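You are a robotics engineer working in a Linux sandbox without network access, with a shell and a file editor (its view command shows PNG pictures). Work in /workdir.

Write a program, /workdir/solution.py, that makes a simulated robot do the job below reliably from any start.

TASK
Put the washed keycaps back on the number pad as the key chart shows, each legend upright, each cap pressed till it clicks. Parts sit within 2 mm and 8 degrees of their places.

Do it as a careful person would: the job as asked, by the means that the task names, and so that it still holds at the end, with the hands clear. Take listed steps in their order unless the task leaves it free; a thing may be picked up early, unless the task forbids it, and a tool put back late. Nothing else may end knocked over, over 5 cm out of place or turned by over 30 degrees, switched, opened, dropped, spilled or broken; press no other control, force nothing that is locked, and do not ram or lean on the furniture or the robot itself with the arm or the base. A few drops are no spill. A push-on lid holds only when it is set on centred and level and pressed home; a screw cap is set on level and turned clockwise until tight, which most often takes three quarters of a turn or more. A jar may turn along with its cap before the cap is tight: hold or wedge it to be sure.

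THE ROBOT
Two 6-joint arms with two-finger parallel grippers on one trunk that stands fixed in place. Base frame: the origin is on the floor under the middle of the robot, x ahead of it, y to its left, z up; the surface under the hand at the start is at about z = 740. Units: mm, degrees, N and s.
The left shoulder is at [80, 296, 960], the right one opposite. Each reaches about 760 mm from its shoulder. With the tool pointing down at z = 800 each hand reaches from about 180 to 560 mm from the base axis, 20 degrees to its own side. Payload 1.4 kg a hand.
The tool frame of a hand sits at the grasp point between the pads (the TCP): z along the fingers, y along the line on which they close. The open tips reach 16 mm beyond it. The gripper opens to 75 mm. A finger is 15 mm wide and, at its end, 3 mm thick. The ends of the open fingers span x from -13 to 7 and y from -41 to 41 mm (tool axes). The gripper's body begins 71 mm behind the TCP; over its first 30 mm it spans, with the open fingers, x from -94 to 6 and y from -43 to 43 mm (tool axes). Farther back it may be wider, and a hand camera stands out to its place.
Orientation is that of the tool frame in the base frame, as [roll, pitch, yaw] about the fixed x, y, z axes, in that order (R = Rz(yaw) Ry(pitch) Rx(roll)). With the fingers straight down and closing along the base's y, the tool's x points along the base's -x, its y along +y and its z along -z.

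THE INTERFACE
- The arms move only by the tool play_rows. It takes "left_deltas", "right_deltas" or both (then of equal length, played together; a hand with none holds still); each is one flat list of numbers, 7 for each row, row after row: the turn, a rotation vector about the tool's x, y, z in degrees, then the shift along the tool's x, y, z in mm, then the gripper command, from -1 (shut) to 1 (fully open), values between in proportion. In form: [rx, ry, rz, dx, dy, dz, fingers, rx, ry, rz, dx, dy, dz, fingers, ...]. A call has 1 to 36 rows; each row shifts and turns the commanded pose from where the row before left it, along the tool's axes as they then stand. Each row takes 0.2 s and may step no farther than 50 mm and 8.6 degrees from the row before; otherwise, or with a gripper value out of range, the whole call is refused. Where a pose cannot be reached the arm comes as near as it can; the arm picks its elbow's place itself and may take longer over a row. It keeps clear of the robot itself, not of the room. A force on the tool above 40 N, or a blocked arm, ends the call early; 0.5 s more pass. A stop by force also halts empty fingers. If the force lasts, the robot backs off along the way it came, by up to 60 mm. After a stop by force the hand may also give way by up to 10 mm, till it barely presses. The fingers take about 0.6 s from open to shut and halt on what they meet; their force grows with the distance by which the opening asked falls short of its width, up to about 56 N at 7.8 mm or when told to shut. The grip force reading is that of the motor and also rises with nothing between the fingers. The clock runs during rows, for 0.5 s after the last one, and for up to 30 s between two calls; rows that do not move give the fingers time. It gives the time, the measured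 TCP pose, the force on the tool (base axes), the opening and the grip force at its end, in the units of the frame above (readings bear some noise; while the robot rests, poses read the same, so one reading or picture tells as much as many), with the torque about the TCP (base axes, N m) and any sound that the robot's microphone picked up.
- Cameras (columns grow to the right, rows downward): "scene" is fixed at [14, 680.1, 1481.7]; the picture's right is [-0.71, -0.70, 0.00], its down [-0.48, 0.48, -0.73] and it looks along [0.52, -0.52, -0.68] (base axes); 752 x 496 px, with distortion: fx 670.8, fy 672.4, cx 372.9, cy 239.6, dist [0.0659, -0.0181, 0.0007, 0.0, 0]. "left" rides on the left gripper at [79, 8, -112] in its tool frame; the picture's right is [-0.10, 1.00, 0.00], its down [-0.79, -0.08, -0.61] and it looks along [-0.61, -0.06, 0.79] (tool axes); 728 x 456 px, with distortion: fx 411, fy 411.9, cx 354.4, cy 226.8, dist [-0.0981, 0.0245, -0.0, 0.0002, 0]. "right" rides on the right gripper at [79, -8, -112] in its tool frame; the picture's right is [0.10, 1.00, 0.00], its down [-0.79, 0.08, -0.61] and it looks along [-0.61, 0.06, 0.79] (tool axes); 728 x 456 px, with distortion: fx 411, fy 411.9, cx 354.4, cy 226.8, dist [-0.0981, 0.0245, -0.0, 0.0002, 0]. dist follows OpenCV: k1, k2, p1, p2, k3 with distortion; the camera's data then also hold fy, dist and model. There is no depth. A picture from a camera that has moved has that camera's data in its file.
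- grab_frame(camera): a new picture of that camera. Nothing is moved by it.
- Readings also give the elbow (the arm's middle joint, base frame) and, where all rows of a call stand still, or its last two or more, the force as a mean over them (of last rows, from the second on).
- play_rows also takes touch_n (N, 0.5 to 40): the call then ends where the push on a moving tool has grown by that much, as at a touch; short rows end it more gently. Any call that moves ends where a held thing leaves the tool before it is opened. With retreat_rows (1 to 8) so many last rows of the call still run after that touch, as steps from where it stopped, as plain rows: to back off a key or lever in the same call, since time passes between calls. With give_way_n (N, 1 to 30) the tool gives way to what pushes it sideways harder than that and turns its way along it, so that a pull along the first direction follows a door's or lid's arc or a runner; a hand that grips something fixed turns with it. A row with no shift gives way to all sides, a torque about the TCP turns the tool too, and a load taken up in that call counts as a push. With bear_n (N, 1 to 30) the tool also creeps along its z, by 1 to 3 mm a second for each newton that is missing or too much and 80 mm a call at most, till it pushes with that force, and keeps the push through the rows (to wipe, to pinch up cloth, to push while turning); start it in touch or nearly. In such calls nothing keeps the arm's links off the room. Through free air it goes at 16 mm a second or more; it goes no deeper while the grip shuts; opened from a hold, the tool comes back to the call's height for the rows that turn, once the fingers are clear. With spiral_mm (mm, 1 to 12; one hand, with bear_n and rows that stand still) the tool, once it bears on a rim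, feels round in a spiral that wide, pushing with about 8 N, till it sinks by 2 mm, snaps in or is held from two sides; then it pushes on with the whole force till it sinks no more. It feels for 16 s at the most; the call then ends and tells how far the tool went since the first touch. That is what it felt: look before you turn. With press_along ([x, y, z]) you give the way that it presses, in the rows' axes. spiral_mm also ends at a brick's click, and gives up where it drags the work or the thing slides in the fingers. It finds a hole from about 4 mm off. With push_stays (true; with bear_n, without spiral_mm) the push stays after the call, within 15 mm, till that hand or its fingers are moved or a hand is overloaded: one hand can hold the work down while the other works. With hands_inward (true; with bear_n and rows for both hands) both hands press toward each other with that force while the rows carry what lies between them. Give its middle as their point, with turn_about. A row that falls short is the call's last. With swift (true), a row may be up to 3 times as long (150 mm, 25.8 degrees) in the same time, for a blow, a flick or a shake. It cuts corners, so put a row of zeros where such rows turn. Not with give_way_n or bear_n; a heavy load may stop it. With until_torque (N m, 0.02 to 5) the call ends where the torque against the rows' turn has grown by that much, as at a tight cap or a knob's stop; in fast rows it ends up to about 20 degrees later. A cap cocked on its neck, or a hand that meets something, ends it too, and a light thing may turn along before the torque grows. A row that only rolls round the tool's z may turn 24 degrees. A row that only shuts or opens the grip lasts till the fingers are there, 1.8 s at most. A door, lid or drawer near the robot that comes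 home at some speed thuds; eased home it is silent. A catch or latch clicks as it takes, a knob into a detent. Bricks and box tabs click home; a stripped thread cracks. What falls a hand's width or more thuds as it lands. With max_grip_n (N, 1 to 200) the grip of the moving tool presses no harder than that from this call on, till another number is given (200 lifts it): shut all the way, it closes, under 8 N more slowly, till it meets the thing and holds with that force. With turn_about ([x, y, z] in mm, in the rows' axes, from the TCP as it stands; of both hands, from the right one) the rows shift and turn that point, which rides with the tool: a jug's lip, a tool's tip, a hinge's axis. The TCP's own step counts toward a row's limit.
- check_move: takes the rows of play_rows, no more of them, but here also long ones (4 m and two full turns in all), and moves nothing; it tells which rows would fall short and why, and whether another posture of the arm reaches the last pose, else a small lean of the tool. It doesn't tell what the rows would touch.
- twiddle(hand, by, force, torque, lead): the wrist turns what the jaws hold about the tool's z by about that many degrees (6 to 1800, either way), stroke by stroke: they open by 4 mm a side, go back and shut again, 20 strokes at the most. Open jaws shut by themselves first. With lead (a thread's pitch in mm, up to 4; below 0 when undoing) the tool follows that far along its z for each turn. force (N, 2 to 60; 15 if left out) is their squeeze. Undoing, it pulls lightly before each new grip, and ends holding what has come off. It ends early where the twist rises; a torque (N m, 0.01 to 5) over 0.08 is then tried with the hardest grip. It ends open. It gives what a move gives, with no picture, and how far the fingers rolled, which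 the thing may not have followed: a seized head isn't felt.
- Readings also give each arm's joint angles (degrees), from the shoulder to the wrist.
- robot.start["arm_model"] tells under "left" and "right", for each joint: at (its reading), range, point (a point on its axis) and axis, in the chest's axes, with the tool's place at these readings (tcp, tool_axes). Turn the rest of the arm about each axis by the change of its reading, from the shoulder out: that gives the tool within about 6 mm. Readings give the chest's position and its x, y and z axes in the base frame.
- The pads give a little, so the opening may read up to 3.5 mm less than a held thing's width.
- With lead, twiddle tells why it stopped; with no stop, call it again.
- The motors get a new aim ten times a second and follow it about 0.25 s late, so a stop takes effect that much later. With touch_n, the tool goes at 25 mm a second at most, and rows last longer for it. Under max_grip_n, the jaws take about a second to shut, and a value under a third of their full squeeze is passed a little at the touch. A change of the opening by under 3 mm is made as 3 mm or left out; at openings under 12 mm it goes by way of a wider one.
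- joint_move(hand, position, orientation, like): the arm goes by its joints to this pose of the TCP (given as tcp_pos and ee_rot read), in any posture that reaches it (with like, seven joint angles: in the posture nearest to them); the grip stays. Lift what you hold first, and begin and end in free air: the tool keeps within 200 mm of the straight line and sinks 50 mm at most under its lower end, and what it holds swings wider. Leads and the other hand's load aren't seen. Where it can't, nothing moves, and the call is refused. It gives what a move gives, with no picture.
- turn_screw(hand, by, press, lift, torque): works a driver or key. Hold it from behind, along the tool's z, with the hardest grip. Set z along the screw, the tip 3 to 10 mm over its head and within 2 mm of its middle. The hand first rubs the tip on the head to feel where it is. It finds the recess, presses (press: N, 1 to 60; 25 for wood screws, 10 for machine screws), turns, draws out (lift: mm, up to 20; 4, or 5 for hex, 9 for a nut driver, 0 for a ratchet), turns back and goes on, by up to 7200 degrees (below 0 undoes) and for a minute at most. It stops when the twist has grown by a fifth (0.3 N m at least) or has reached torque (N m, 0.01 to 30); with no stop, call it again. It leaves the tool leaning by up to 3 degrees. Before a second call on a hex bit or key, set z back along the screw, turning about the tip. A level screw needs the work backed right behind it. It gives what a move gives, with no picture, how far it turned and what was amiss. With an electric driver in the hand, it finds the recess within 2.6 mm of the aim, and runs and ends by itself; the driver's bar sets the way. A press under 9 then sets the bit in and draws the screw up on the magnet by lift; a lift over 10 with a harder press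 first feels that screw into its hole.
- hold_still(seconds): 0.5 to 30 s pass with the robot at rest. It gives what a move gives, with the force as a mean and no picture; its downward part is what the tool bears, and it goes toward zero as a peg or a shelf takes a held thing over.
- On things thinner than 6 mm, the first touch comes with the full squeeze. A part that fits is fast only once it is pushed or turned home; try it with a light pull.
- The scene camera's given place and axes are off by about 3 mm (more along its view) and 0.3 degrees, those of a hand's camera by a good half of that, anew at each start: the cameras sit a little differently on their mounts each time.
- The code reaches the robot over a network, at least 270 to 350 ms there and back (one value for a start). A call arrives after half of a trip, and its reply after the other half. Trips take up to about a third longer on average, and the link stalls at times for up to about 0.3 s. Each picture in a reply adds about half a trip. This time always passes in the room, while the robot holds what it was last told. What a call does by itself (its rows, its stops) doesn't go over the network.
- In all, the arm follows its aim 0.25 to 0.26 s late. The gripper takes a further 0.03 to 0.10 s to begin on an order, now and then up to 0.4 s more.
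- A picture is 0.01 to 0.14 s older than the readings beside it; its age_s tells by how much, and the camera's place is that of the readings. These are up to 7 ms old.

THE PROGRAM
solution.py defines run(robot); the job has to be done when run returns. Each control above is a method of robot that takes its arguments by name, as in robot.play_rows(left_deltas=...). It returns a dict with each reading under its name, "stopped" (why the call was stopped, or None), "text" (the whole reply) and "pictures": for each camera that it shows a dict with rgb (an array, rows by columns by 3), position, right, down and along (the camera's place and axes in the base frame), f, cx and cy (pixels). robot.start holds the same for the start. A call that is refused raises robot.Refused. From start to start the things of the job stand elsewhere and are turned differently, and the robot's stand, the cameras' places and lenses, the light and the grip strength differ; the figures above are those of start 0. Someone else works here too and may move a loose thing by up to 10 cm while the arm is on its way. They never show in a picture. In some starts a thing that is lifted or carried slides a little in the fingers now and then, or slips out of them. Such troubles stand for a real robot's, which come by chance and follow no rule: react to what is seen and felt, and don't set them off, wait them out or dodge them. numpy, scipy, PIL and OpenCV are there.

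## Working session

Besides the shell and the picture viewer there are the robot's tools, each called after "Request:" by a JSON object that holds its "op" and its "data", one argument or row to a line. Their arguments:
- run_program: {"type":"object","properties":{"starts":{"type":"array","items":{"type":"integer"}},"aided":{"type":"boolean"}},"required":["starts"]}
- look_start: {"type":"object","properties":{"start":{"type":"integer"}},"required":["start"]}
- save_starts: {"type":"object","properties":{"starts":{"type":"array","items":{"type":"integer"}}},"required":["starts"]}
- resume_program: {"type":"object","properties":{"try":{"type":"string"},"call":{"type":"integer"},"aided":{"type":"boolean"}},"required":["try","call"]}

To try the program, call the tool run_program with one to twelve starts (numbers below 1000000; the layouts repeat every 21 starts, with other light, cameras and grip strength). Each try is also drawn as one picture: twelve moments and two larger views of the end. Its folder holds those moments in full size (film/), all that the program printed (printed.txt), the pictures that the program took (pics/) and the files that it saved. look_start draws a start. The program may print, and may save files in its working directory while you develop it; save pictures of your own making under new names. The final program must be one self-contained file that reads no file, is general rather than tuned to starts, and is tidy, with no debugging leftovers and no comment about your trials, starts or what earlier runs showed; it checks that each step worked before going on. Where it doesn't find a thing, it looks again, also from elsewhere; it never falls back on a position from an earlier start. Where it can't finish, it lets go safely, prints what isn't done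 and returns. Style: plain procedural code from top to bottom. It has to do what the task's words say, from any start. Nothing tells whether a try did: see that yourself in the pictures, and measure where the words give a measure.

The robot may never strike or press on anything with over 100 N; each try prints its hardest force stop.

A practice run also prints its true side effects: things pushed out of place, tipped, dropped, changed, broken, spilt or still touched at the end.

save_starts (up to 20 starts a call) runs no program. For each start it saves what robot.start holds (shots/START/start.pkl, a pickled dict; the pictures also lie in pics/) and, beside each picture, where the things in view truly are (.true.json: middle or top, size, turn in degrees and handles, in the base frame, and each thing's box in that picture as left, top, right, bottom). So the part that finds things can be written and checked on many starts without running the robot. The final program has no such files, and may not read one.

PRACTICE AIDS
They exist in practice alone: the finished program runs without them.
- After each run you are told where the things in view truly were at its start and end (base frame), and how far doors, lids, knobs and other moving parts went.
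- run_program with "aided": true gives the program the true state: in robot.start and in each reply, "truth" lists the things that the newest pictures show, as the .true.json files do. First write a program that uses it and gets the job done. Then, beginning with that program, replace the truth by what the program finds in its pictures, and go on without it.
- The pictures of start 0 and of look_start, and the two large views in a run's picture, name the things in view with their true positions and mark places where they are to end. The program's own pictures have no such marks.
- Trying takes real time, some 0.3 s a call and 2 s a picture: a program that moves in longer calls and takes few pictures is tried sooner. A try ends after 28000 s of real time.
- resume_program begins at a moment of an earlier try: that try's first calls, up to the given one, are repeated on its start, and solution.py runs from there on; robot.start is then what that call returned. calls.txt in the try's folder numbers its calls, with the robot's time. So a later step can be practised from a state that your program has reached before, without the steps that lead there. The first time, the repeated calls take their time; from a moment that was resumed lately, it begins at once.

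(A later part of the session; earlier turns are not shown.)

View /workdir/dev/v.png

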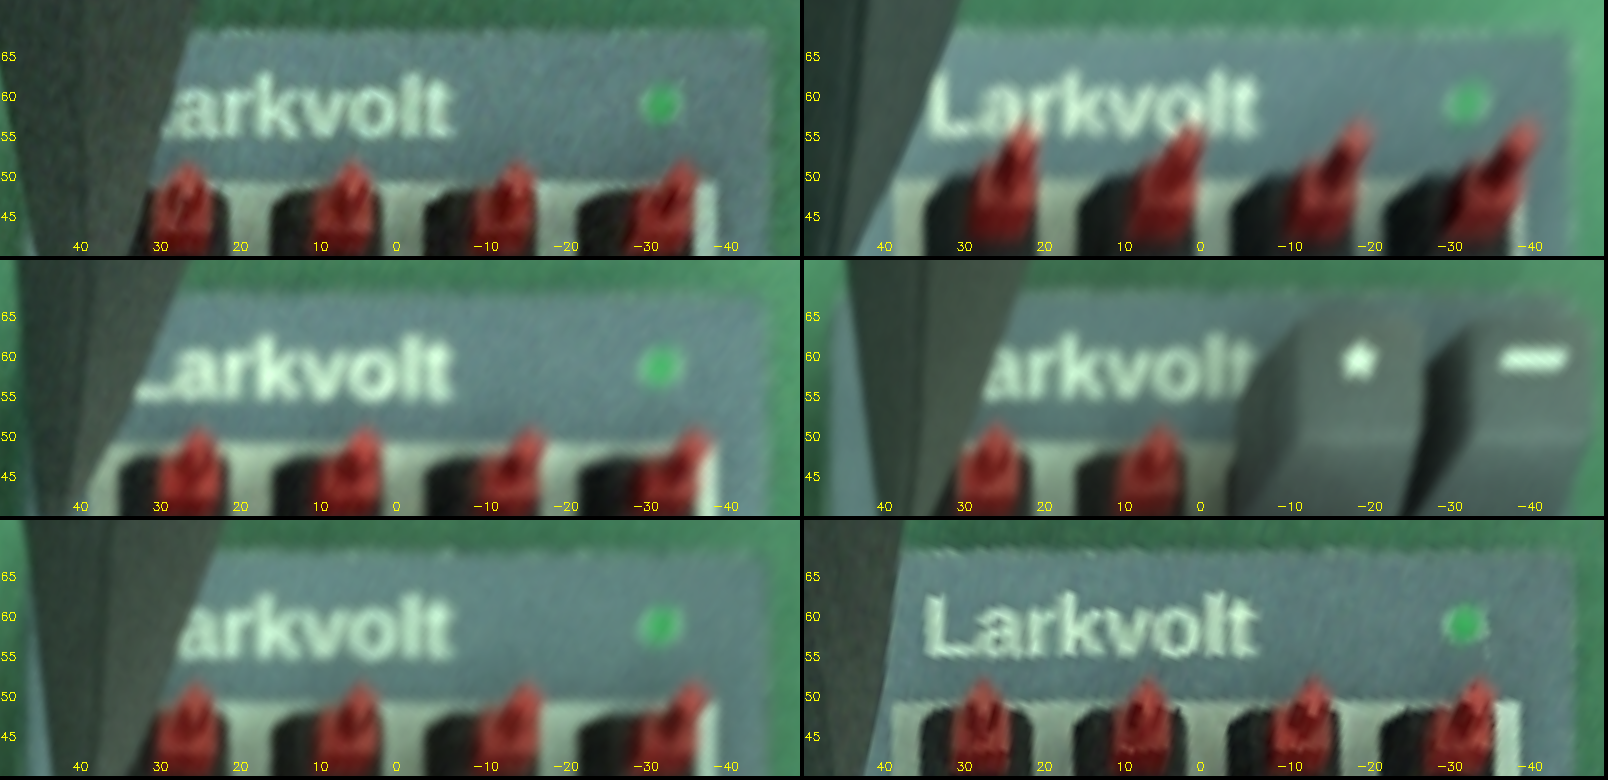

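```bash
cd /workdir && wc -l src/* && cat src/a_geom.py src/b_edges.py
```

```text
  148 src/a_geom.py
  220 src/b_edges.py
  260 src/c_motion.py
  168 src/d_see.py
   82 src/e_legend.py
  284 src/f_world.py
  270 src/g_plan.py
  455 src/h_act.py
   43 src/i_run.py
   76 src/z_dev.py
 2006 total
"""Put the keycaps back on the number pad, guided by the hand cameras.

Units are mm and degrees. Poses are 4 x 4 matrices. A cap's frame sits in the middle
of its underside, x towards the top of its legend; the pad's frame sits on the table
under the middle of the keys, x towards the maker's name.
"""
from collections import Counter
from functools import cache, partial
from itertools import product
from types import SimpleNamespace

import cv2
import numpy as np
from numpy.linalg import inv, norm
from scipy.ndimage import gaussian_filter1d, maximum_filter1d
from scipy.optimize import linear_sum_assignment

TABLE_Z = 740.0
PITCH = 19.05
PLATE_Z = 16.0
STEM_TOP = 28.3
SEAT_Z = 24.0
CAP_HEIGHT = 12.3
LEGEND_Z = 12.7
UPRIGHT, ON_SIDE, ON_TOP = 0, 101, 180

# The key chart: row (towards the back) and column (towards the left), in key pitches.
CHART = {"Num": (2, 1.5), "/": (2, 0.5), "*": (2, -0.5), "-": (2, -1.5),
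         "7": (1, 1.5), "8": (1, 0.5), "9": (1, -0.5), "+": (0.5, -1.5),
         "4": (0, 1.5), "5": (0, 0.5), "6": (0, -0.5),
         "1": (-1, 1.5), "2": (-1, 0.5), "3": (-1, -0.5), "Enter": (-1.5, -1.5),
         "0": (-2, 1), ".": (-2, -0.5)}

MAT, CASE, PLATE, BLACK, RED, LIGHT, DARK, ORANGE, FINGER, DARK_TIPPED = range(10)
COLOURS = np.array([(62, 108, 78), (60, 74, 92), (130, 138, 132), (22, 26, 28), (125, 35, 35),
                    (128, 143, 114), (56, 70, 66), (160, 85, 25), (38, 42, 40), (56, 70, 66)], float)

HANDS = ("left", "right")
JOINTS = [0, 1, 3, 4, 5, 6]
FRICTION = np.array([0.46, 1.4, 0.5, 0.7, 0.64, 0.6])
STIFFNESS = np.array([1.4, 1.4, 1.4, 0.2, 0.2, 0.2])
SHOULDER_OUT, UPPER_ARM, FOREARM, WRIST_LINK, WRIST, STRAIGHT_ELBOW = 20, 264, 252.2, 74, (-44, 0, -166.25), 13.76
MOUNT = {"left": (-28.46, -31.36, 91.76, 79, 8, -112), "right": (-30.59, -27.72, 81.1, 79, -8, -112)}

S = SimpleNamespace()


# ---------------------------------------------------------------- poses

def turn(vector):
    return cv2.Rodrigues(np.radians(np.asarray(vector, float)))[0]


def turn_vector(R):
    sine = np.array([R[2, 1] - R[1, 2], R[0, 2] - R[2, 0], R[1, 0] - R[0, 1]]) / 2
    size, cosine = norm(sine), (np.trace(R) - 1) / 2
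    if cosine < -0.99:
        return np.degrees(cv2.Rodrigues(np.ascontiguousarray(R))[0].ravel())
    return np.degrees(sine * (np.arctan2(size, cosine) / size if size > 1e-9 else 1))


def frame(R, position):
    T = np.eye(4)
    T[:3, :3], T[:3, 3] = R, position
    return T


def pose(vector):
    return frame(turn(vector[:3]), vector[3:])


def six(T):
    return np.r_[turn_vector(T[:3, :3]), T[:3, 3]]


def shift(x, y, z):
    return frame(np.eye(3), (x, y, z))


def flat(x, y, yaw, z=TABLE_Z):
    return pose((0, 0, yaw, x, y, z))


def yaw_of(T):
    return np.degrees(np.arctan2(T[1, 0], T[0, 0]))


def wrap(angle, period=360):
    return (angle + period / 2) % period - period / 2


def apply(T, points):
    return np.asarray(points, float) @ T[:3, :3].T + T[:3, 3]


def difference(A, B):
    """The turn and the shift, in the outer frame, that take pose B to pose A."""
    return np.r_[turn_vector(A[:3, :3] @ B[:3, :3].T), A[:3, 3] - B[:3, 3]]


def moved(T, change):
    return frame(turn(change[:3]) @ T[:3, :3], T[:3, 3] + change[3:])


# ---------------------------------------------------------------- arm kinematics

def forward(hand, q):
    """The tool's pose at joint angles q, and its change for a degree of each joint."""
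    model = S.robot.start["arm_model"][hand]
    R, t, points, axes = np.eye(3), np.array(S.robot.start["chest position"]), [], []
    for angle, i in zip(q, JOINTS):
        axis, point = np.array(model["axis"][i]), np.array(model["point"][i])
        axis /= norm(axis)
        points.append(R @ point + t)
        axes.append(R @ axis)
        step = turn(axis * (angle - model["at"][i]))
        t, R = t + R @ (point - step @ point), R @ step
    u, _, v = np.linalg.svd(R @ np.array(model["tool_axes"]).T)
    T = frame(u @ v, R @ model["tcp"] + t)
    return T, np.c_[axes, np.radians(np.cross(axes, T[:3, 3] - points))].T


def arm_base(hand):
    return np.add(S.robot.start["chest position"], S.robot.start["arm_model"][hand]["point"][0]) * (1, 1, 0)


def inverse(hand, T):
    """Joint angles for a tool pose, elbow up. Beyond its reach the arm points at the pose, not quite stretched."""
    mirror = 1 if hand == "left" else -1
    wrist = apply(T, WRIST) - arm_base(hand)
    heading = np.degrees(np.arctan2(wrist[1], wrist[0]))
    M = turn((0, 0, -heading)) @ T[:3, :3] * (-1, 1, -1)
    pitch, side, roll = np.arctan2(M[0, 2], M[2, 2]), -np.arcsin(M[1, 2]), np.arctan2(M[1, 0], M[1, 1])
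    out = norm(wrist[:2]) + WRIST_LINK * np.sin(pitch) - SHOULDER_OUT
    up = wrist[2] + WRIST_LINK * np.cos(pitch) - S.robot.start["chest position"][2]
    cosine = (out ** 2 + up ** 2 - UPPER_ARM ** 2 - FOREARM ** 2) / (2 * UPPER_ARM * FOREARM)
    bend = np.arccos(np.clip(cosine, -1, 0.97))
    lean = np.arctan2(out, up) - np.arctan2(FOREARM * np.sin(bend), UPPER_ARM + FOREARM * np.cos(bend))
    lean, bend, pitch, side, roll = np.degrees([lean, bend, pitch, side, roll])
    bend += STRAIGHT_ELBOW
    return np.array([-mirror * heading, lean, bend, 180 + pitch - lean - bend, 90 + mirror * side, mirror * roll])


def read_pose(reply, hand):
    roll, pitch, yaw = reply[hand + "_ee_rot"]
    return frame(turn((0, 0, yaw)) @ turn((0, pitch, 0)) @ turn((roll, 0, 0)), reply[hand + "_tcp_pos"])


# ---------------------------------------------------------------- solid models

EDGES = np.array([(0, 1), (1, 2), (2, 3), (3, 0), (4, 5), (5, 6), (6, 7), (7, 4), (0, 4), (1, 5), (2, 6), (3, 7)])
FACES = np.array([(0, 1, 5), (1, 2, 6), (2, 3, 7), (3, 0, 4), (4, 5, 6), (0, 2, 1)])


def block(middle, foot, top, z0, z1):
    """The eight corners of a tapered block with the given half sizes at foot and top."""
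    signs = np.array([(1, 1), (-1, 1), (-1, -1), (1, -1)])
    return np.r_[np.c_[signs * foot + middle, [z0] * 4], np.c_[signs * top + middle, [z1] * 4]]


def colour_of(key):
    return ORANGE if key == "Enter" else DARK if key in ("Num", "/", "*", "-", "+") else LIGHT


def extra_size(key):
    return np.array([key in ("+", "Enter"), key == "0"]) * PITCH / 2


def cap_corners(key):
    return block((0, 0), 9 + extra_size(key), 6.87 + extra_size(key), 0, CAP_HEIGHT)


def resting(key, roll):
    """The pose of a cap that rests at the origin, rolled backwards by so much about its longer axis."""
    R = turn((0, -roll, 0)) @ turn((0, 0, 90 if roll and extra_size(key)[0] else 0))
    corners = cap_corners(key) @ R.T
    return frame(R, -np.r_[corners[:, :2].mean(0), corners[:, 2].min()])


def cap_model(key, roll=0):
    colour = DARK_TIPPED if roll and colour_of(key) == DARK else colour_of(key)
    return apply(resting(key, roll), cap_corners(key))[None], np.array([colour])


def symmetry(key, roll):
    """The least turn on the table after which a cap's outline is the same."""
    return 360 if roll % 180 else 180 if extra_size(key).any() else 90


def seat(key):
    return shift(*np.multiply(CHART[key], PITCH), SEAT_Z)


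def pad_model(seated):
    solids = [block((5.27, 0), (62, 46.13), (62, 46.13), 2, PLATE_Z - 0.8),
              block((0, 0), (48.62, 39.05), (48.62, 39.05), PLATE_Z - 0.02, PLATE_Z)]
    colours = [CASE, PLATE]
    for key in CHART:
        at = seat(key)[:2, 3]
        solids.append(block(at, 6.96, 5.32, PLATE_Z, PLATE_Z + 4.67))
        solids.append(block(at, (2.6, 3.35), (2.6, 3.35), PLATE_Z + 4.67, PLATE_Z + 8.04))
        colours += [BLACK, RED]
        if key in seated:
            solids.append(apply(seat(key), cap_corners(key)))
            colours.append(colour_of(key))
        else:
            solids += [block(at, half, half, PLATE_Z + 8.04, STEM_TOP) for half in ((1.95, 0.55), (0.55, 1.95))]
            colours += [RED, RED]
    return np.array(solids), np.array(colours)


TIP = np.array([6.4, 0, 15.0])
FINGER_SECTIONS = ((6.4, -5.3, 2.75, 14.8), (6.2, -25.4, 7.56, -11.3), (7, -42.8, 23.95, -53.2))


def gripper_model(width):
    """Both fingers and the gripper's body, in the tool frame."""
    solids = []
    for inner in (-width / 2 - 1e-3, width / 2 + 1e-3):
        rings = [[(front, inner, z), (back, inner, z),
                  (back, inner + np.sign(inner) * thick, z), (front, inner + np.sign(inner) * thick, z)]
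                 for front, back, thick, z in FINGER_SECTIONS]
        solids += [rings[1] + rings[0], rings[2] + rings[1]]
    half = (50, 62)
    solids.append(block((-44, 0), half, half, -85, -57))
    return np.array(solids, float), np.full(5, FINGER)


def placed(T, model):
    return apply(T, model[0]), model[1]


def joined(models):
    return np.concatenate([m[0] for m in models]), np.concatenate([m[1] for m in models])


# ---------------------------------------------------------------- fitting models to a picture

def contrast(a, b):
    """The direction of the change of colour from b to a; against the mat, without what shading would give."""
    change, other = COLOURS[a] - COLOURS[b], a + b - MAT
    if MAT in (a, b) and other != FINGER:
        shaded = COLOURS[MAT if other in (LIGHT, ORANGE) else other]
        part = 1 if other in (LIGHT, ORANGE, DARK_TIPPED) else 0.85
        change = change - part * shaded * (change @ shaded) / (shaded @ shaded)
    return change / max(norm(change), 1)


CONTRAST = np.array([[contrast(a, b) for b in range(len(COLOURS))] for a in range(len(COLOURS))])


def project(picture, points):
    x, y = points[..., 0] / points[..., 2], points[..., 1] / points[..., 2]
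    k1, k2, p1, p2, k3 = picture["dist"]
    r = x * x + y * y
    return np.stack([picture["f"] * (x * k + 2 * p1 * x * y + p2 * (r + 2 * x * x)) + picture["cx"],
                     picture["fy"] * (y * k + p1 * (r + 2 * y * y) + 2 * p2 * x * y) + picture["cy"]], -1)


def rays(picture, pixels):
    K = np.array([[picture["f"], 0, picture["cx"]], [0, picture["fy"], picture["cy"]], [0, 0, 1]])
    plain = cv2.undistortPoints(np.asarray(pixels, float).reshape(-1, 1, 2), K, np.asarray(picture["dist"], float))
    return np.c_[plain[:, 0], np.ones(len(plain))]


def cast(solids, directions):
    """For each ray from the camera: the depth, solid and face that it meets first."""
    a, b, c = (solids[:, FACES[:, i]] for i in range(3))
    normals = np.cross(b - a, c - a)
    normals *= np.sign((normals * (a - solids.mean(1)[:, None])).sum(2))[..., None]
    offsets = (normals * a).sum(2)
    outline = solids[..., :2] / np.maximum(solids[..., 2:], 1)
    depth, solid, face = np.full(len(directions), 1e9), np.full(len(directions), -1), np.zeros(len(directions), int)
    x, y = directions[:, 0], directions[:, 1]
    for i, (low, high) in enumerate(zip(outline.min(1), outline.max(1))):
        k = np.nonzero((x >= low[0]) & (x <= high[0]) & (y >= low[1]) & (y <= high[1]))[0]
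        slope = directions[k] @ normals[i].T
        t = offsets[i] / np.where(abs(slope) < 1e-9, 1e-9, slope)
        entry = np.where(slope < 0, t, 0)
        first = entry.max(1)
        hit = (first < np.where(slope >= 0, t, 1e9).min(1)) & (first < depth[k])
        depth[k[hit]], solid[k[hit]], face[k[hit]] = first[hit], i, entry.argmax(1)[hit]
    return depth, solid, face


def edge_points(picture, scene, count, spacing=3.0):
    """Points on the visible edges of the scene's first solids, their normals, and the change of colour across."""
    solids, colours = scene
    starts, ends = (solids[:count, EDGES[:, i]].reshape(-1, 3) for i in range(2))
    across = ends / ends[:, 2:] - starts / starts[:, 2:]
    length = norm(across, axis=1) * picture["f"] * (np.minimum(starts[:, 2], ends[:, 2]) > 20)
    n = np.clip((length - 2) // spacing, 0, 150).astype(int)
    edge = np.repeat(np.arange(len(n)), n)
    part = (np.arange(len(edge)) - np.repeat(np.cumsum(n) - n, n) + 1) / (n[edge] + 1)
    points = starts[edge] + (ends - starts)[edge] * part[:, None]
    normals = across[edge][:, [1, 0, 2]] * (-1, 1, 0) / norm(across[edge], axis=1)[:, None]
    directions, pixels = points / points[:, 2:], project(picture, points)
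    size = np.array(picture["rgb"].shape[1::-1])
    inside = ((pixels > 4) & (pixels < size - 5) & (abs(directions[:, :2]) < 1.2)).all(1)
    points, normals, directions = points[inside], normals[inside], directions[inside]
    probes = [directions + normals * offset / picture["f"] for offset in (0, 0.3, -0.3, 1.6, -1.6)]
    depth, solid, _ = (a.reshape(5, -1) for a in cast(solids, np.vstack(probes)))
    seen = np.r_[colours, MAT][solid]
    good = (depth[0] > points[:, 2] - 0.3) & (seen[1] == seen[3]) & (seen[2] == seen[4]) & (seen[1] != seen[2])
    return points[good], normals[good], CONTRAST[seen[1], seen[2]][good]


def find_edges(picture, points, normals, change, span):
    """Search across each model edge for the picture's edge: its place, direction and weight."""
    pixels = project(picture, points)
    normals = project(picture, points + normals * 0.01) - pixels
    normals /= norm(normals, axis=1)[:, None]
    steps = np.arange(-span - 2, span + 2.01, 0.25)
    line = (pixels[:, None] + normals[:, None] * steps[:, None]).astype(np.float32)
    values = cv2.remap(picture["rgb"], line[..., 0], line[..., 1], cv2.INTER_CUBIC, borderMode=cv2.BORDER_REPLICATE)
    profile = np.einsum("nsc,nc->ns", values, change)
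    slope = gaussian_filter1d(profile, 2.5, axis=1, order=1) * 4
    i, k = np.arange(len(slope)), 8 + (slope * np.exp(-0.5 * (steps / (1.5 * span)) ** 2))[:, 8:-8].argmax(1)
    for _ in range(2):
        k = k + np.where(slope[i, k + 1] > slope[i, k], 1, np.where(slope[i, k - 1] > slope[i, k], -1, 0))
    before, peak, after = slope[i, k - 1], slope[i, k], slope[i, k + 1]
    offset = steps[k] + np.clip(0.5 * (before - after) / np.minimum(before - 2 * peak + after, -1e-6), -1, 1) / 4
    weight = np.minimum(peak / 10, 1) * ((peak > 2.5) & (peak >= before) & (peak >= after))
    return pixels + normals * offset[:, None], normals, weight


def slid(picture, T, model, others, span):
    """Slide a model across the picture, by up to so many pixels, to where its edges match best."""
    points, normals, change = edge_points(picture, joined([placed(T, model)] + others), len(model[0]), 5.0)
    if len(points) < 10:
        return T
    smooth = cv2.GaussianBlur(picture["rgb"], (0, 0), 1.2)
    steps = np.arange(-span, span + 0.1, 1.5)
    moves = np.dstack(np.meshgrid(steps, steps)).reshape(-1, 2)
    pixels = project(picture, points)[:, None] + moves
    ahead, behind = (cv2.remap(smooth, (pixels + side * normals[:, None, :2]).astype(np.float32), None,
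                               cv2.INTER_LINEAR, borderMode=cv2.BORDER_REPLICATE) for side in (1.5, -1.5))
    match = np.tanh(np.einsum("nsc,nc->ns", ahead - behind, change) / 25).mean(0)
    return shift(*moves[match.argmax()] * points[:, 2].mean() / picture["f"], 0) @ T


def fit(picture, T, model, others, spread, spans=(6, 4, 2, 2)):
    """Refine a model's pose T in the camera's frame by its edges.

    spread is how far T may be off, about and along the model's own axes. Gives the pose,
    the information that the picture holds on it, and the share and count of matching edges."""
    guess, prior = T, np.diag(1 / np.square(np.array(spread, float)))
    for span in spans:
        points, normals, change = edge_points(picture, joined([placed(T, model)] + others), len(model[0]))
        if len(points) < 10:
            return SimpleNamespace(T=guess, information=np.zeros((6, 6)), share=0.0, count=0, points=0)
        found, normals, strength = find_edges(picture, points, normals, change, span)
        points = apply(inv(T), points)
        pixels = project(picture, apply(T, points))
        J = np.stack([((project(picture, apply(T @ pose(d / 100), points)) - pixels) * normals).sum(1) * 100
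                      for d in np.eye(6)], 1)
        for _ in range(4):
            error = ((found - project(picture, apply(T, points))) * normals).sum(1)
            weight = strength / (1 + (4 * error / span) ** 2)
            information = J.T @ (J * weight[:, None])
            T = T @ pose(np.linalg.solve(information + prior, J.T @ (weight * error) + prior @ six(inv(T) @ guess)))
    good = (strength > 0) & (abs(error) < 0.8)
    if DEBUG:  #DEV
        picture.setdefault("marks", []).append((found - normals * error[:, None], good))  #DEV
    return SimpleNamespace(T=T, information=information, share=good.mean(), count=int(good.sum()), points=len(good))
```

```bash
cd /workdir && cat src/c_motion.py src/d_see.py
```

```text
# ---------------------------------------------------------------- where the hands truly are

# Per arm the filter holds: four joint offsets that turn the tool, an offset of its place in the base
# and in the tool frame, five terms that vary with posture, and a local rest that fades as the arm moves.
ARM_SPREAD = np.r_[0.8, 3.5, 3.5, 3.5, [4] * 6, [2] * 5]
LOCAL_SPREAD = np.array([0.35, 0.35, 0.35, 1.5, 1.5, 1.5])
ARM_STATE = {"left": slice(0, 21), "right": slice(21, 42)}
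LOCAL_STATE = {"left": slice(15, 21), "right": slice(36, 42)}
PAD_STATE = slice(42, 45)


def error_terms(hand, q):
    """How the filter's state turns and shifts the tool at joint angles q."""
    T, J = forward(hand, q)
    terms = np.zeros((6, 45))
    arm = terms[:, ARM_STATE[hand]]
    arm[:3, :4] = J[:3, [0, 3, 4, 5]]
    arm[3:, 4:15] = np.c_[np.eye(3), T[:3, :3] - S.home[hand][0][:3, :3], (J - S.home[hand][1])[3:, :5]]
    arm[:, 15:] = np.eye(6)
    return terms


def pose_at(hand, q):
    """Where the tool truly stands at the joint readings q."""
    return moved(forward(hand, q)[0], error_terms(hand, q) @ S.state)


def tool_pose(hand):
    return moved(S.read[hand], error_terms(hand, S.joints[hand]) @ S.state)


def camera_pose(hand):
    return tool_pose(hand) @ S.mount[hand]


def joints_for(hand, T):
    """The joint readings at which the tool truly stands at T."""
    q = inverse(hand, T)
    for _ in range(2):
        q = inverse(hand, moved(T, -error_terms(hand, q) @ S.state))
    return q


def pad_pose():
    return flat(*S.state[PAD_STATE])


def learn(hand, seen, on_pad=False):
    """Update the filter from a fitted thing that lies flat on the table, or from the pad as a landmark."""
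    tool = tool_pose(hand)
    found = tool @ S.mount[hand] @ seen.T
    expected = pad_pose() if on_pad else flat(found[0, 3], found[1, 3], yaw_of(found))
    terms = error_terms(hand, S.joints[hand])
    terms[3:] += np.radians(np.cross(terms[:3].T, found[:3, 3] - tool[:3, 3])).T
    terms[[3, 4, 2], PAD_STATE] = -np.eye(3)
    axes = np.kron(np.eye(2), found[:3, :3])
    floor = np.diag(np.square([0.15] * 3 + [0.2] * 3 if on_pad else [2] * 3 + [0.5] * 3))
    noise = axes @ inv(seen.information + 1e-4 * np.eye(6)) @ axes.T * 0.6 + floor
    rows = slice(None) if on_pad else [0, 1, 5]
    terms, noise, error = terms[rows], noise[rows][:, rows], difference(expected, found)[rows]
    if error @ np.linalg.solve(terms @ S.doubt @ terms.T + noise, error) > 35:
        print("      SURPRISE", on_pad, error)  #DEV
        if not on_pad or seen.count < 300:
            return
        S.doubt[PAD_STATE, PAD_STATE] += np.diag(np.square([50, 50, 20]))
    gain = S.doubt @ terms.T @ inv(terms @ S.doubt @ terms.T + noise)
    S.state = S.state + gain @ error
    S.doubt = S.doubt - gain @ terms @ S.doubt
    S.doubt = (S.doubt + S.doubt.T) / 2


def take_pose(hand, T, q):
    """Note a new reading of the tool's pose; what was learnt locally fades with the way gone."""
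    at, J = forward(hand, q)
    q = q + np.linalg.solve(J, difference(T, at))
    keep, local = np.exp(-(norm(q - S.joints[hand]) + 0.2) / 25), LOCAL_STATE[hand]
    S.state[local] *= keep
    S.doubt[local] *= keep
    S.doubt[:, local] *= keep
    S.doubt[local, local] += np.diag((1 - keep ** 2) * LOCAL_SPREAD ** 2)
    S.read[hand], S.joints[hand] = T, q


def take_reading(reply):
    S.reading = reply
    S.clicked |= any(line.startswith("heard") and "snap" in line for line in reply["text"].splitlines())
    for hand in HANDS:
        take_pose(hand, read_pose(reply, hand), np.array(reply[hand + "_joint angles"])[JOINTS])


def begin(robot):
    S.robot, S.reading = robot, robot.start
    S.read = {hand: read_pose(robot.start, hand) for hand in HANDS}
    S.joints = {hand: np.array(robot.start[hand + "_joint angles"])[JOINTS] for hand in HANDS}
    S.aim, S.aim_joints = dict(S.read), dict(S.joints)
    S.opening = {hand: S.reading[hand + "_width"] for hand in HANDS}
    S.mount = {hand: pose(MOUNT[hand]) for hand in HANDS}
    S.calibrated, S.fresh = {hand: 0 for hand in HANDS}, {hand: 0 for hand in HANDS}
    S.seated, S.silent, S.doubtful = set(), set(), set()
    S.caps, S.held, S.pad_found, S.clicked = [], None, False, False
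    S.tries, S.trim, S.pad_before, S.mislaid = Counter(), np.zeros(6), None, None
    S.bare, S.parked = np.zeros(MAP.shape[:2], bool), set()
    S.home = {hand: forward(hand, (0, 40, 80, 40, 90, 0)) for hand in HANDS}
    S.state = np.zeros(45)
    S.doubt = np.diag(np.r_[ARM_SPREAD, LOCAL_SPREAD, ARM_SPREAD, LOCAL_SPREAD, 100, 100, 20] ** 2)
    S.unknown, S.views = search_area(), survey_views()


# ---------------------------------------------------------------- moving

LIFTING, WRIST_JOINTS = [1, 3], [3, 4, 5]
FIRM, GENTLE = 25, 4


def friction(hand, q):
    """How far each joint's aim must lead it before it moves. The shoulder's grows as the arm reaches out."""
    radius = norm((forward(hand, q)[0][:3, 3] - arm_base(hand))[:2])
    return FRICTION + (0, np.interp(radius, (250, 340, 470, 640), (-0.7, -0.28, 0.02, 0.3)), 0, 0, 0, 0)


def send(hand, aims, **options):
    """Aim the joints at a list of angles, a row each; an entry may also be a new opening."""
    S.parked.discard(hand)
    S.fresh[hand] -= 1
    rows = []
    for aim in aims:
        if np.ndim(aim) == 0:
            S.opening[hand], aim = aim, S.aim_joints[hand]
        step = six(inv(S.aim[hand]) @ forward(hand, aim)[0])
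        parts = int(max(norm(step[:3]) / 7.5, norm(step[3:]) / 40)) + 1
        for between in np.linspace(S.aim_joints[hand], aim, parts + 1)[1:]:
            T = forward(hand, between)[0]
            rows.append([*six(inv(S.aim[hand]) @ T), min(S.opening[hand] / 37.5 - 1, 1)])
            S.aim[hand] = T
        S.aim_joints[hand] = aim
    for first in range(0, len(rows), 36):
        take_reading(S.robot.play_rows(**{hand + "_deltas": np.ravel(rows[first:first + 36]).tolist()}, **options))
        if S.reading["stopped"] or "out of reach" in S.reading["text"]:
            S.aim[hand], S.aim_joints[hand], S.fresh[hand] = S.read[hand], S.joints[hand], 0
            break
    trace(hand, len(rows))  #DEV


def renew_aim(hand):
    """When the commanded pose is in doubt, send the arm to where it stands, so that it is known exactly."""
    if S.fresh[hand] > 0:
        return
    try:
        reply = S.robot.joint_move(hand=hand, position=S.reading[hand + "_tcp_pos"],
                                   orientation=S.reading[hand + "_ee_rot"])
    except S.robot.Refused:
        print("      RENEW REFUSED")  #DEV
        return
    S.aim[hand], S.aim_joints[hand], S.fresh[hand] = S.read[hand], S.joints[hand], 40
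    take_reading(reply)


def paced(hand, path):
    """Add steps where the joints' offsets change quickly, as in a stretched arm, or the tool would swing out."""
    stops = [S.joints[hand]] + path
    offsets = [np.linalg.solve(forward(hand, q)[1], error_terms(hand, q) @ S.state) for q in stops]
    counts = abs(np.diff(offsets, axis=0)).max(1).astype(int) + 2
    return [q for start, end, count in zip(stops, path, counts) for q in np.linspace(start, end, count)[1:]]


def play(hand, path):
    """Lead the joints through a list of angles with their friction made up for, and leave them slack."""
    path, aims, side = paced(hand, path), [], np.zeros(6)
    for before, q in zip([S.joints[hand]] + path, path):
        side = np.clip(side + (q - before) / 0.1, -1, 1)
        aims.append(q + side * friction(hand, q))
    send(hand, aims + aims[-1:] + path[-1:], max_grip_n=GENTLE)
    if (abs(S.joints[hand] - path[-1]) > FRICTION + 0.6).any():
        S.fresh[hand] = 0


def grip_pose(tilt, ahead, height):
    """The tool's pose over a point: leaning outwards, the fingers' lowest corners so far ahead and above."""
    R = turn((0, 180 - tilt, 0))
    return frame(R, (ahead, 0, height) - R @ TIP)


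def eased(start, end, count):
    return [start + (end - start) * (1 - np.cos(a)) / 2 for a in np.linspace(0, np.pi, count + 1)[1:]]


def tip_error(hand, q, T):
    return difference(T @ shift(*TIP), pose_at(hand, q) @ shift(*TIP))


def solved(hand, q, T, joints, scale=np.diag([0.02, 0.02, 0.2, 1, 1, 1])):
    """The angles that, from q and by these joints alone, bring the fingertips nearest to where they are at T."""
    q = q.copy()
    for _ in range(3):
        q[joints] += np.linalg.lstsq(scale @ forward(hand, q)[1][:, joints], scale @ tip_error(hand, q, T))[0]
    return q


def raised(hand, q, height):
    return solved(hand, q, shift(0, 0, height) @ pose_at(hand, q), LIFTING)


def rise(hand, height):
    play(hand, [raised(hand, S.joints[hand], height * part) for part in (0.04, 0.1, 0.2, 0.35, 0.6, 1)])


def settle(hand, q, height):
    """Come down on to joint angles q from this height, allowing for how far the last descents here missed."""
    renew_aim(hand)
    end = q - S.trim
    top = raised(hand, end, height)
    short = pose_at(hand, top)[2, 3] - tool_pose(hand)[2, 3]
    start = [raised(hand, S.joints[hand], short)] if short > 0 else []
    play(hand, start + [top + (end - top) * part for part in (0, 0, 0.35, 0.65, 0.87, 1)])
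    S.trim = S.trim + np.clip(S.joints[hand] - q, -1, 1) * (0, 0.5, 0.15, 0.3, 0, 0)
    print("      miss", S.joints[hand] - q)  #DEV


def reach(hand, T, height, tolerance):
    """Bring the fingertips to within a tolerance of a pose: ahead, aside and in height.

    The joints stick and slip, so as few as will do are used: kicks of the wrist, or else a new descent."""
    scale = np.kron(np.eye(2), turn((0, 0, -yaw_of(T)))) / np.r_[3, 3, 2, tolerance][:, None]
    error = lambda q: abs(scale @ tip_error(hand, q, T)).max()
    kick, step = np.ones(6), np.zeros(6)
    for attempt in range(8):
        q, allowed = S.joints[hand], 1 + 0.06 * attempt
        print("      reach", scale @ tip_error(hand, q, T))  #DEV
        if error(q) < allowed or attempt and S.reading["stopped"]:
            return
        last, step = step, solved(hand, q, T, WRIST_JOINTS, scale) - q
        if error(q + step) < allowed - 0.25 and abs(step[3:5]).max() < 1.2:
            step[abs(step) < 0.08] = 0
            kick = np.where(step * last > 0.5 * last ** 2, kick + 0.15, 1)
            send(hand, [q + step + np.sign(step) * kick * FRICTION] * 3 + [q + step])
        else:
            goal, step = solved(hand, q, T, [1] + WRIST_JOINTS, scale), np.zeros(6)
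            settle(hand, goal if error(goal) < 0.75 else joints_for(hand, T), height)


def lower(hand, T, beyond, squeeze=GENTLE):
    """Go straight down to a pose and aim so far beyond it, so that what is met is pressed lightly."""
    q, end = S.joints[hand], solved(hand, S.joints[hand], T, LIFTING)
    past = raised(hand, end, -beyond)
    path = paced(hand, eased(q, end, 8)[1:]) + [end + (past - end) * part for part in (0.3, 0.6, 1, 1)]
    send(hand, [p + np.sign(past - q) * friction(hand, q) for p in path], max_grip_n=squeeze)


def push(hand, force):
    """Press straight down on what holds the tool up, by aiming each joint as far ahead as its spring needs."""
    give = -np.degrees(forward(hand, S.joints[hand])[1][5]) / 1000 / STIFFNESS
    aim = S.joints[hand] + give * force + friction(hand, S.joints[hand]) * (0, 1, 1, 0, 0, 0)
    send(hand, np.linspace(S.aim_joints[hand], aim, 5)[[1, 2, 3, 4, 4]])


def ease_off(hand):
    """Take the push off the tool, so that it stays where it is when the fingers open."""
    send(hand, [(S.aim_joints[hand] + S.joints[hand]) / 2, S.joints[hand], S.joints[hand]])


# ---------------------------------------------------------------- finding things

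def developed(picture):
    """A copy of the picture with its colours balanced on the green mat, and a mask of what is not mat."""
    rgb = picture["rgb"].astype(np.float32)
    smooth = cv2.GaussianBlur(rgb, (0, 0), 1.0)
    logs = np.log(smooth + 3)
    hue = logs[..., 1:2] - logs[..., ::2]
    green = (hue[..., 0] > 0.2) & (hue.sum(2) > 0.5) & (hue[..., 1] > 0.05)
    if not green.any():
        green[:] = True
    mask = (np.median(hue[green], axis=0) - hue > (0.16, 0.2)).any(2).astype(np.uint8)
    for operation in (cv2.MORPH_OPEN, cv2.MORPH_CLOSE):
        mask = cv2.morphologyEx(mask, operation, np.ones((3, 3), np.uint8))
    gain = COLOURS[MAT] / np.maximum(np.median(smooth[green], axis=0), 1)
    return dict(picture, rgb=rgb * gain.astype(np.float32), things=mask > 0)


def snapshot(hand):
    reply = S.robot.grab_frame(camera=hand)
    picture = developed(reply["pictures"][hand])
    keep(hand, picture, reply)  #DEV
    return picture


def own_gripper(hand):
    return placed(inv(S.mount[hand]), gripper_model(S.reading[hand + "_width"]))


def calibrate(hand, picture):
    """Find how the camera truly sits on the hand, from the outline of the open fingers."""
    solids, colours = gripper_model(S.reading[hand + "_width"])
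    given = inv(pose(MOUNT[hand]))
    seen = fit(picture, given, (solids[:4], colours[:4]), [placed(given, (solids[4:], colours[4:]))],
               (0.1, 0.1, 0.1, 4, 4, 4), (12, 8, 5, 3, 2, 2))
    if seen.count > S.calibrated[hand]:
        S.mount[hand], S.calibrated[hand] = inv(seen.T), seen.count


def outline_mask(picture, solids, margin=0):
    mask = np.zeros(picture["rgb"].shape[:2], np.uint8)
    for solid in solids:
        line = solid[EDGES[:, 0]] + (solid[EDGES[:, 1]] - solid[EDGES[:, 0]]) * np.linspace(0, 1, 5)[:, None, None]
        line = line[line[..., 2] > 5]
        line = line[(abs(line[:, :2]) < 1.6 * line[:, 2:]).all(1)]
        if len(line) > 2:
            hull = cv2.convexHull((project(picture, line) * 16).round().astype(np.int32))
            cv2.fillConvexPoly(mask, hull, 1, shift=4)
    return cv2.dilate(mask, np.ones((2 * margin + 1,) * 2, np.uint8)) > 0


def on_plane(picture, camera, pixel, z):
    direction = camera[:3, :3] @ rays(picture, pixel)[0]
    return camera[:3, 3] + direction * (z - camera[2, 3]) / min(direction[2], -0.05)


def sampled(picture, image, points):
    """The image at points given in the camera's frame; zero where they are out of view."""
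    ahead = (abs(points[..., :2]) < 1.3 * points[..., 2:]).all(-1)
    pixels = np.where(ahead[..., None], project(picture, np.where(ahead[..., None], points, 1)), -9)
    return cv2.remap(np.asarray(image, np.float32), pixels.astype(np.float32), None, cv2.INTER_LINEAR)


def search_pad(hand, picture, front):
    """Look for the pad anywhere in the picture, by comparing its drawn likeness with a view from above."""
    camera, model = camera_pose(hand), pad_model(S.seated)
    step, level = 1.5, TABLE_Z + 20
    x, y = np.meshgrid(np.arange(250, 800, step), np.arange(-250, 450, step), indexing="ij")
    points = apply(inv(camera), np.dstack([x, y, np.full_like(x, level)]))
    known = sampled(picture, ~outline_mask(picture, joined(front)[0], 5), points)[..., None] > 0.99
    view = (sampled(picture, picture["rgb"] / COLOURS[MAT], points) - 1) * known
    view = cv2.GaussianBlur(np.clip(view, -1, 1.2), (0, 0), 1.2)
    near = np.dstack([*np.meshgrid(*[np.arange(-60, 61) * step] * 2, indexing="ij"), np.zeros((121, 121))])
    guesses = []
    for yaw in range(-30, 31, 6):
        place = np.array([520, 100, level])
        for _ in range(2):
            directions = apply(inv(camera), place + near).reshape(-1, 3)
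            solids = placed(inv(camera) @ flat(*place[:2], yaw), model)[0]
            hit = cast(solids, directions / np.maximum(directions[:, 2:], 1))[1]
            drawn = (COLOURS[np.r_[model[1], MAT][hit]] / COLOURS[MAT] - 1).reshape(121, 121, 3)
            drawn = cv2.GaussianBlur(drawn.astype(np.float32), (0, 0), 1.2)
            match = cv2.matchTemplate(view, drawn, cv2.TM_CCORR_NORMED)
            i, j = np.unravel_index(np.nan_to_num(match).argmax(), match.shape)
            place = np.array([x[i + 60, 0], y[0, j + 60], level])
        guesses.append((match[i, j], flat(*place[:2], yaw)))
    guesses.sort(key=lambda guess: -guess[0])
    fits = [fit(picture, inv(camera) @ T, model, front, (6, 6, 6, 15, 15, 15), (8, 6, 4, 3, 2, 2))
            for _, T in guesses[:3]]
    return max(fits, key=lambda seen: seen.share * seen.count)


def farther(T, distance):
    return shift(*T[:3, 3] * distance / norm(T[:3, 3])) @ T


def fit_cap(picture, T, kind, roll, others, spread):
    """Fit a cap by its edges. Pale caps look a little larger, and so nearer, than they are; dark ones smaller."""
    nearer = -1.2 if colour_of(kind) == DARK else 1.15
    seen = fit(picture, farther(T, -nearer), cap_model(kind, roll), others, spread, (4, 3, 2, 2))
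    seen.T, seen.kind, seen.roll = farther(seen.T, nearer), kind, roll
    return seen


def kinds_like(pixels):
    """A key of each shape that comes in the colour of these pixels."""
    red, _, blue = np.median(pixels, axis=0)
    if blue < 0.75 * red:
        return ["Enter"]
    red, _, blue = np.median(pixels[pixels.sum(1) >= np.percentile(pixels.sum(1), 55)], axis=0)
    return ["1", "0"] if blue < 1.055 * red else ["-", "+"]


def fit_patch(picture, camera, patch, hidden, front, roll):
    """Fit a cap that lies this way up to a patch of the picture that is of about a cap's size."""
    pixels = np.argwhere(patch)
    middle, (top, left), (bottom, right) = pixels.mean(0)[::-1], np.maximum(pixels.min(0) - 30, 0), pixels.max(0) + 30
    part, shown = patch[top:bottom, left:right], ~hidden[top:bottom, left:right]
    tries = []
    for kind in kinds_like(picture["rgb"][patch]):
        corners = cap_model(kind, roll)[0][0]
        place = on_plane(picture, camera, middle, TABLE_Z + corners[:, 2].mean())
        for yaw in range(0, symmetry(kind, roll), 10):
            T = flat(*place[:2], yaw)
            hull = cv2.convexHull(project(picture, apply(inv(camera) @ T, corners)).astype(np.float32))
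            moments = cv2.moments(hull)
            centre = np.array([moments["m10"], moments["m01"]]) / moments["m00"]
            T[:2, 3] += (place - on_plane(picture, camera, centre, place[2]))[:2]
            drawn = np.zeros(part.shape, np.uint8)
            cv2.fillConvexPoly(drawn, ((hull + middle - centre - (left, top)) * 16).astype(np.int32), 1, shift=4)
            both = drawn[part].sum()
            tries.append((both / (len(pixels) + drawn[shown].sum() - both), kind, T))
    tries.sort(key=lambda t: -t[0])
    other_ways = [t for t in tries if abs(wrap(yaw_of(t[2]) - yaw_of(tries[0][2]))) > 45 and roll == ON_SIDE]
    fits = []
    for overlap, kind, T in tries[:1] + other_ways[:1]:
        fits.append(fit_cap(picture, inv(camera) @ T, kind, roll, front, (1.5, 1.5, 10, 5, 5, 5)))
        fits[-1].overlap = overlap
    return max(fits, key=merit)


def merit(seen):
    return seen.share + 2 * seen.overlap


def find_caps(hand, picture, front):
    """Fit a cap to each cap-sized patch on the mat; front lists the models of what else is in view."""
    camera, hidden = camera_pose(hand), outline_mask(picture, joined(front)[0], 4)
    rim = np.pad(hidden[3:-3, 3:-3], 3, constant_values=True)
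    rim = cv2.dilate(rim.astype(np.uint8), np.ones((3, 3), np.uint8)) > 0
    count, labels, stats, middles = cv2.connectedComponentsWithStats((picture["things"] & ~hidden).astype(np.uint8))
    found = []
    for i in range(1, count):
        distance = apply(inv(camera), on_plane(picture, camera, middles[i], TABLE_Z + 6))[2]
        if not 150 < stats[i, 4] * (distance / picture["f"]) ** 2 < 1500 or distance > 450:
            continue
        patch = labels == i
        whole = rim[patch].sum() < 0.8 * np.sqrt(stats[i, 4])
        seen = fit_patch(picture, camera, patch, hidden, front, UPRIGHT)
        if whole and norm(seen.T[:3, 3]) < 340 and read_legend(top_face(picture, seen.T, seen.kind), seen.kind) is None:
            seen = max([seen] + [fit_patch(picture, camera, patch, hidden, front, roll) for roll in (ON_SIDE, ON_TOP)],
                       key=merit)
        seen.whole = whole and seen.overlap > 0.7
        if seen.overlap > 0.6 and seen.share > 0.5 or whole and seen.overlap > 0.75:
            found.append(seen)
    return found
```

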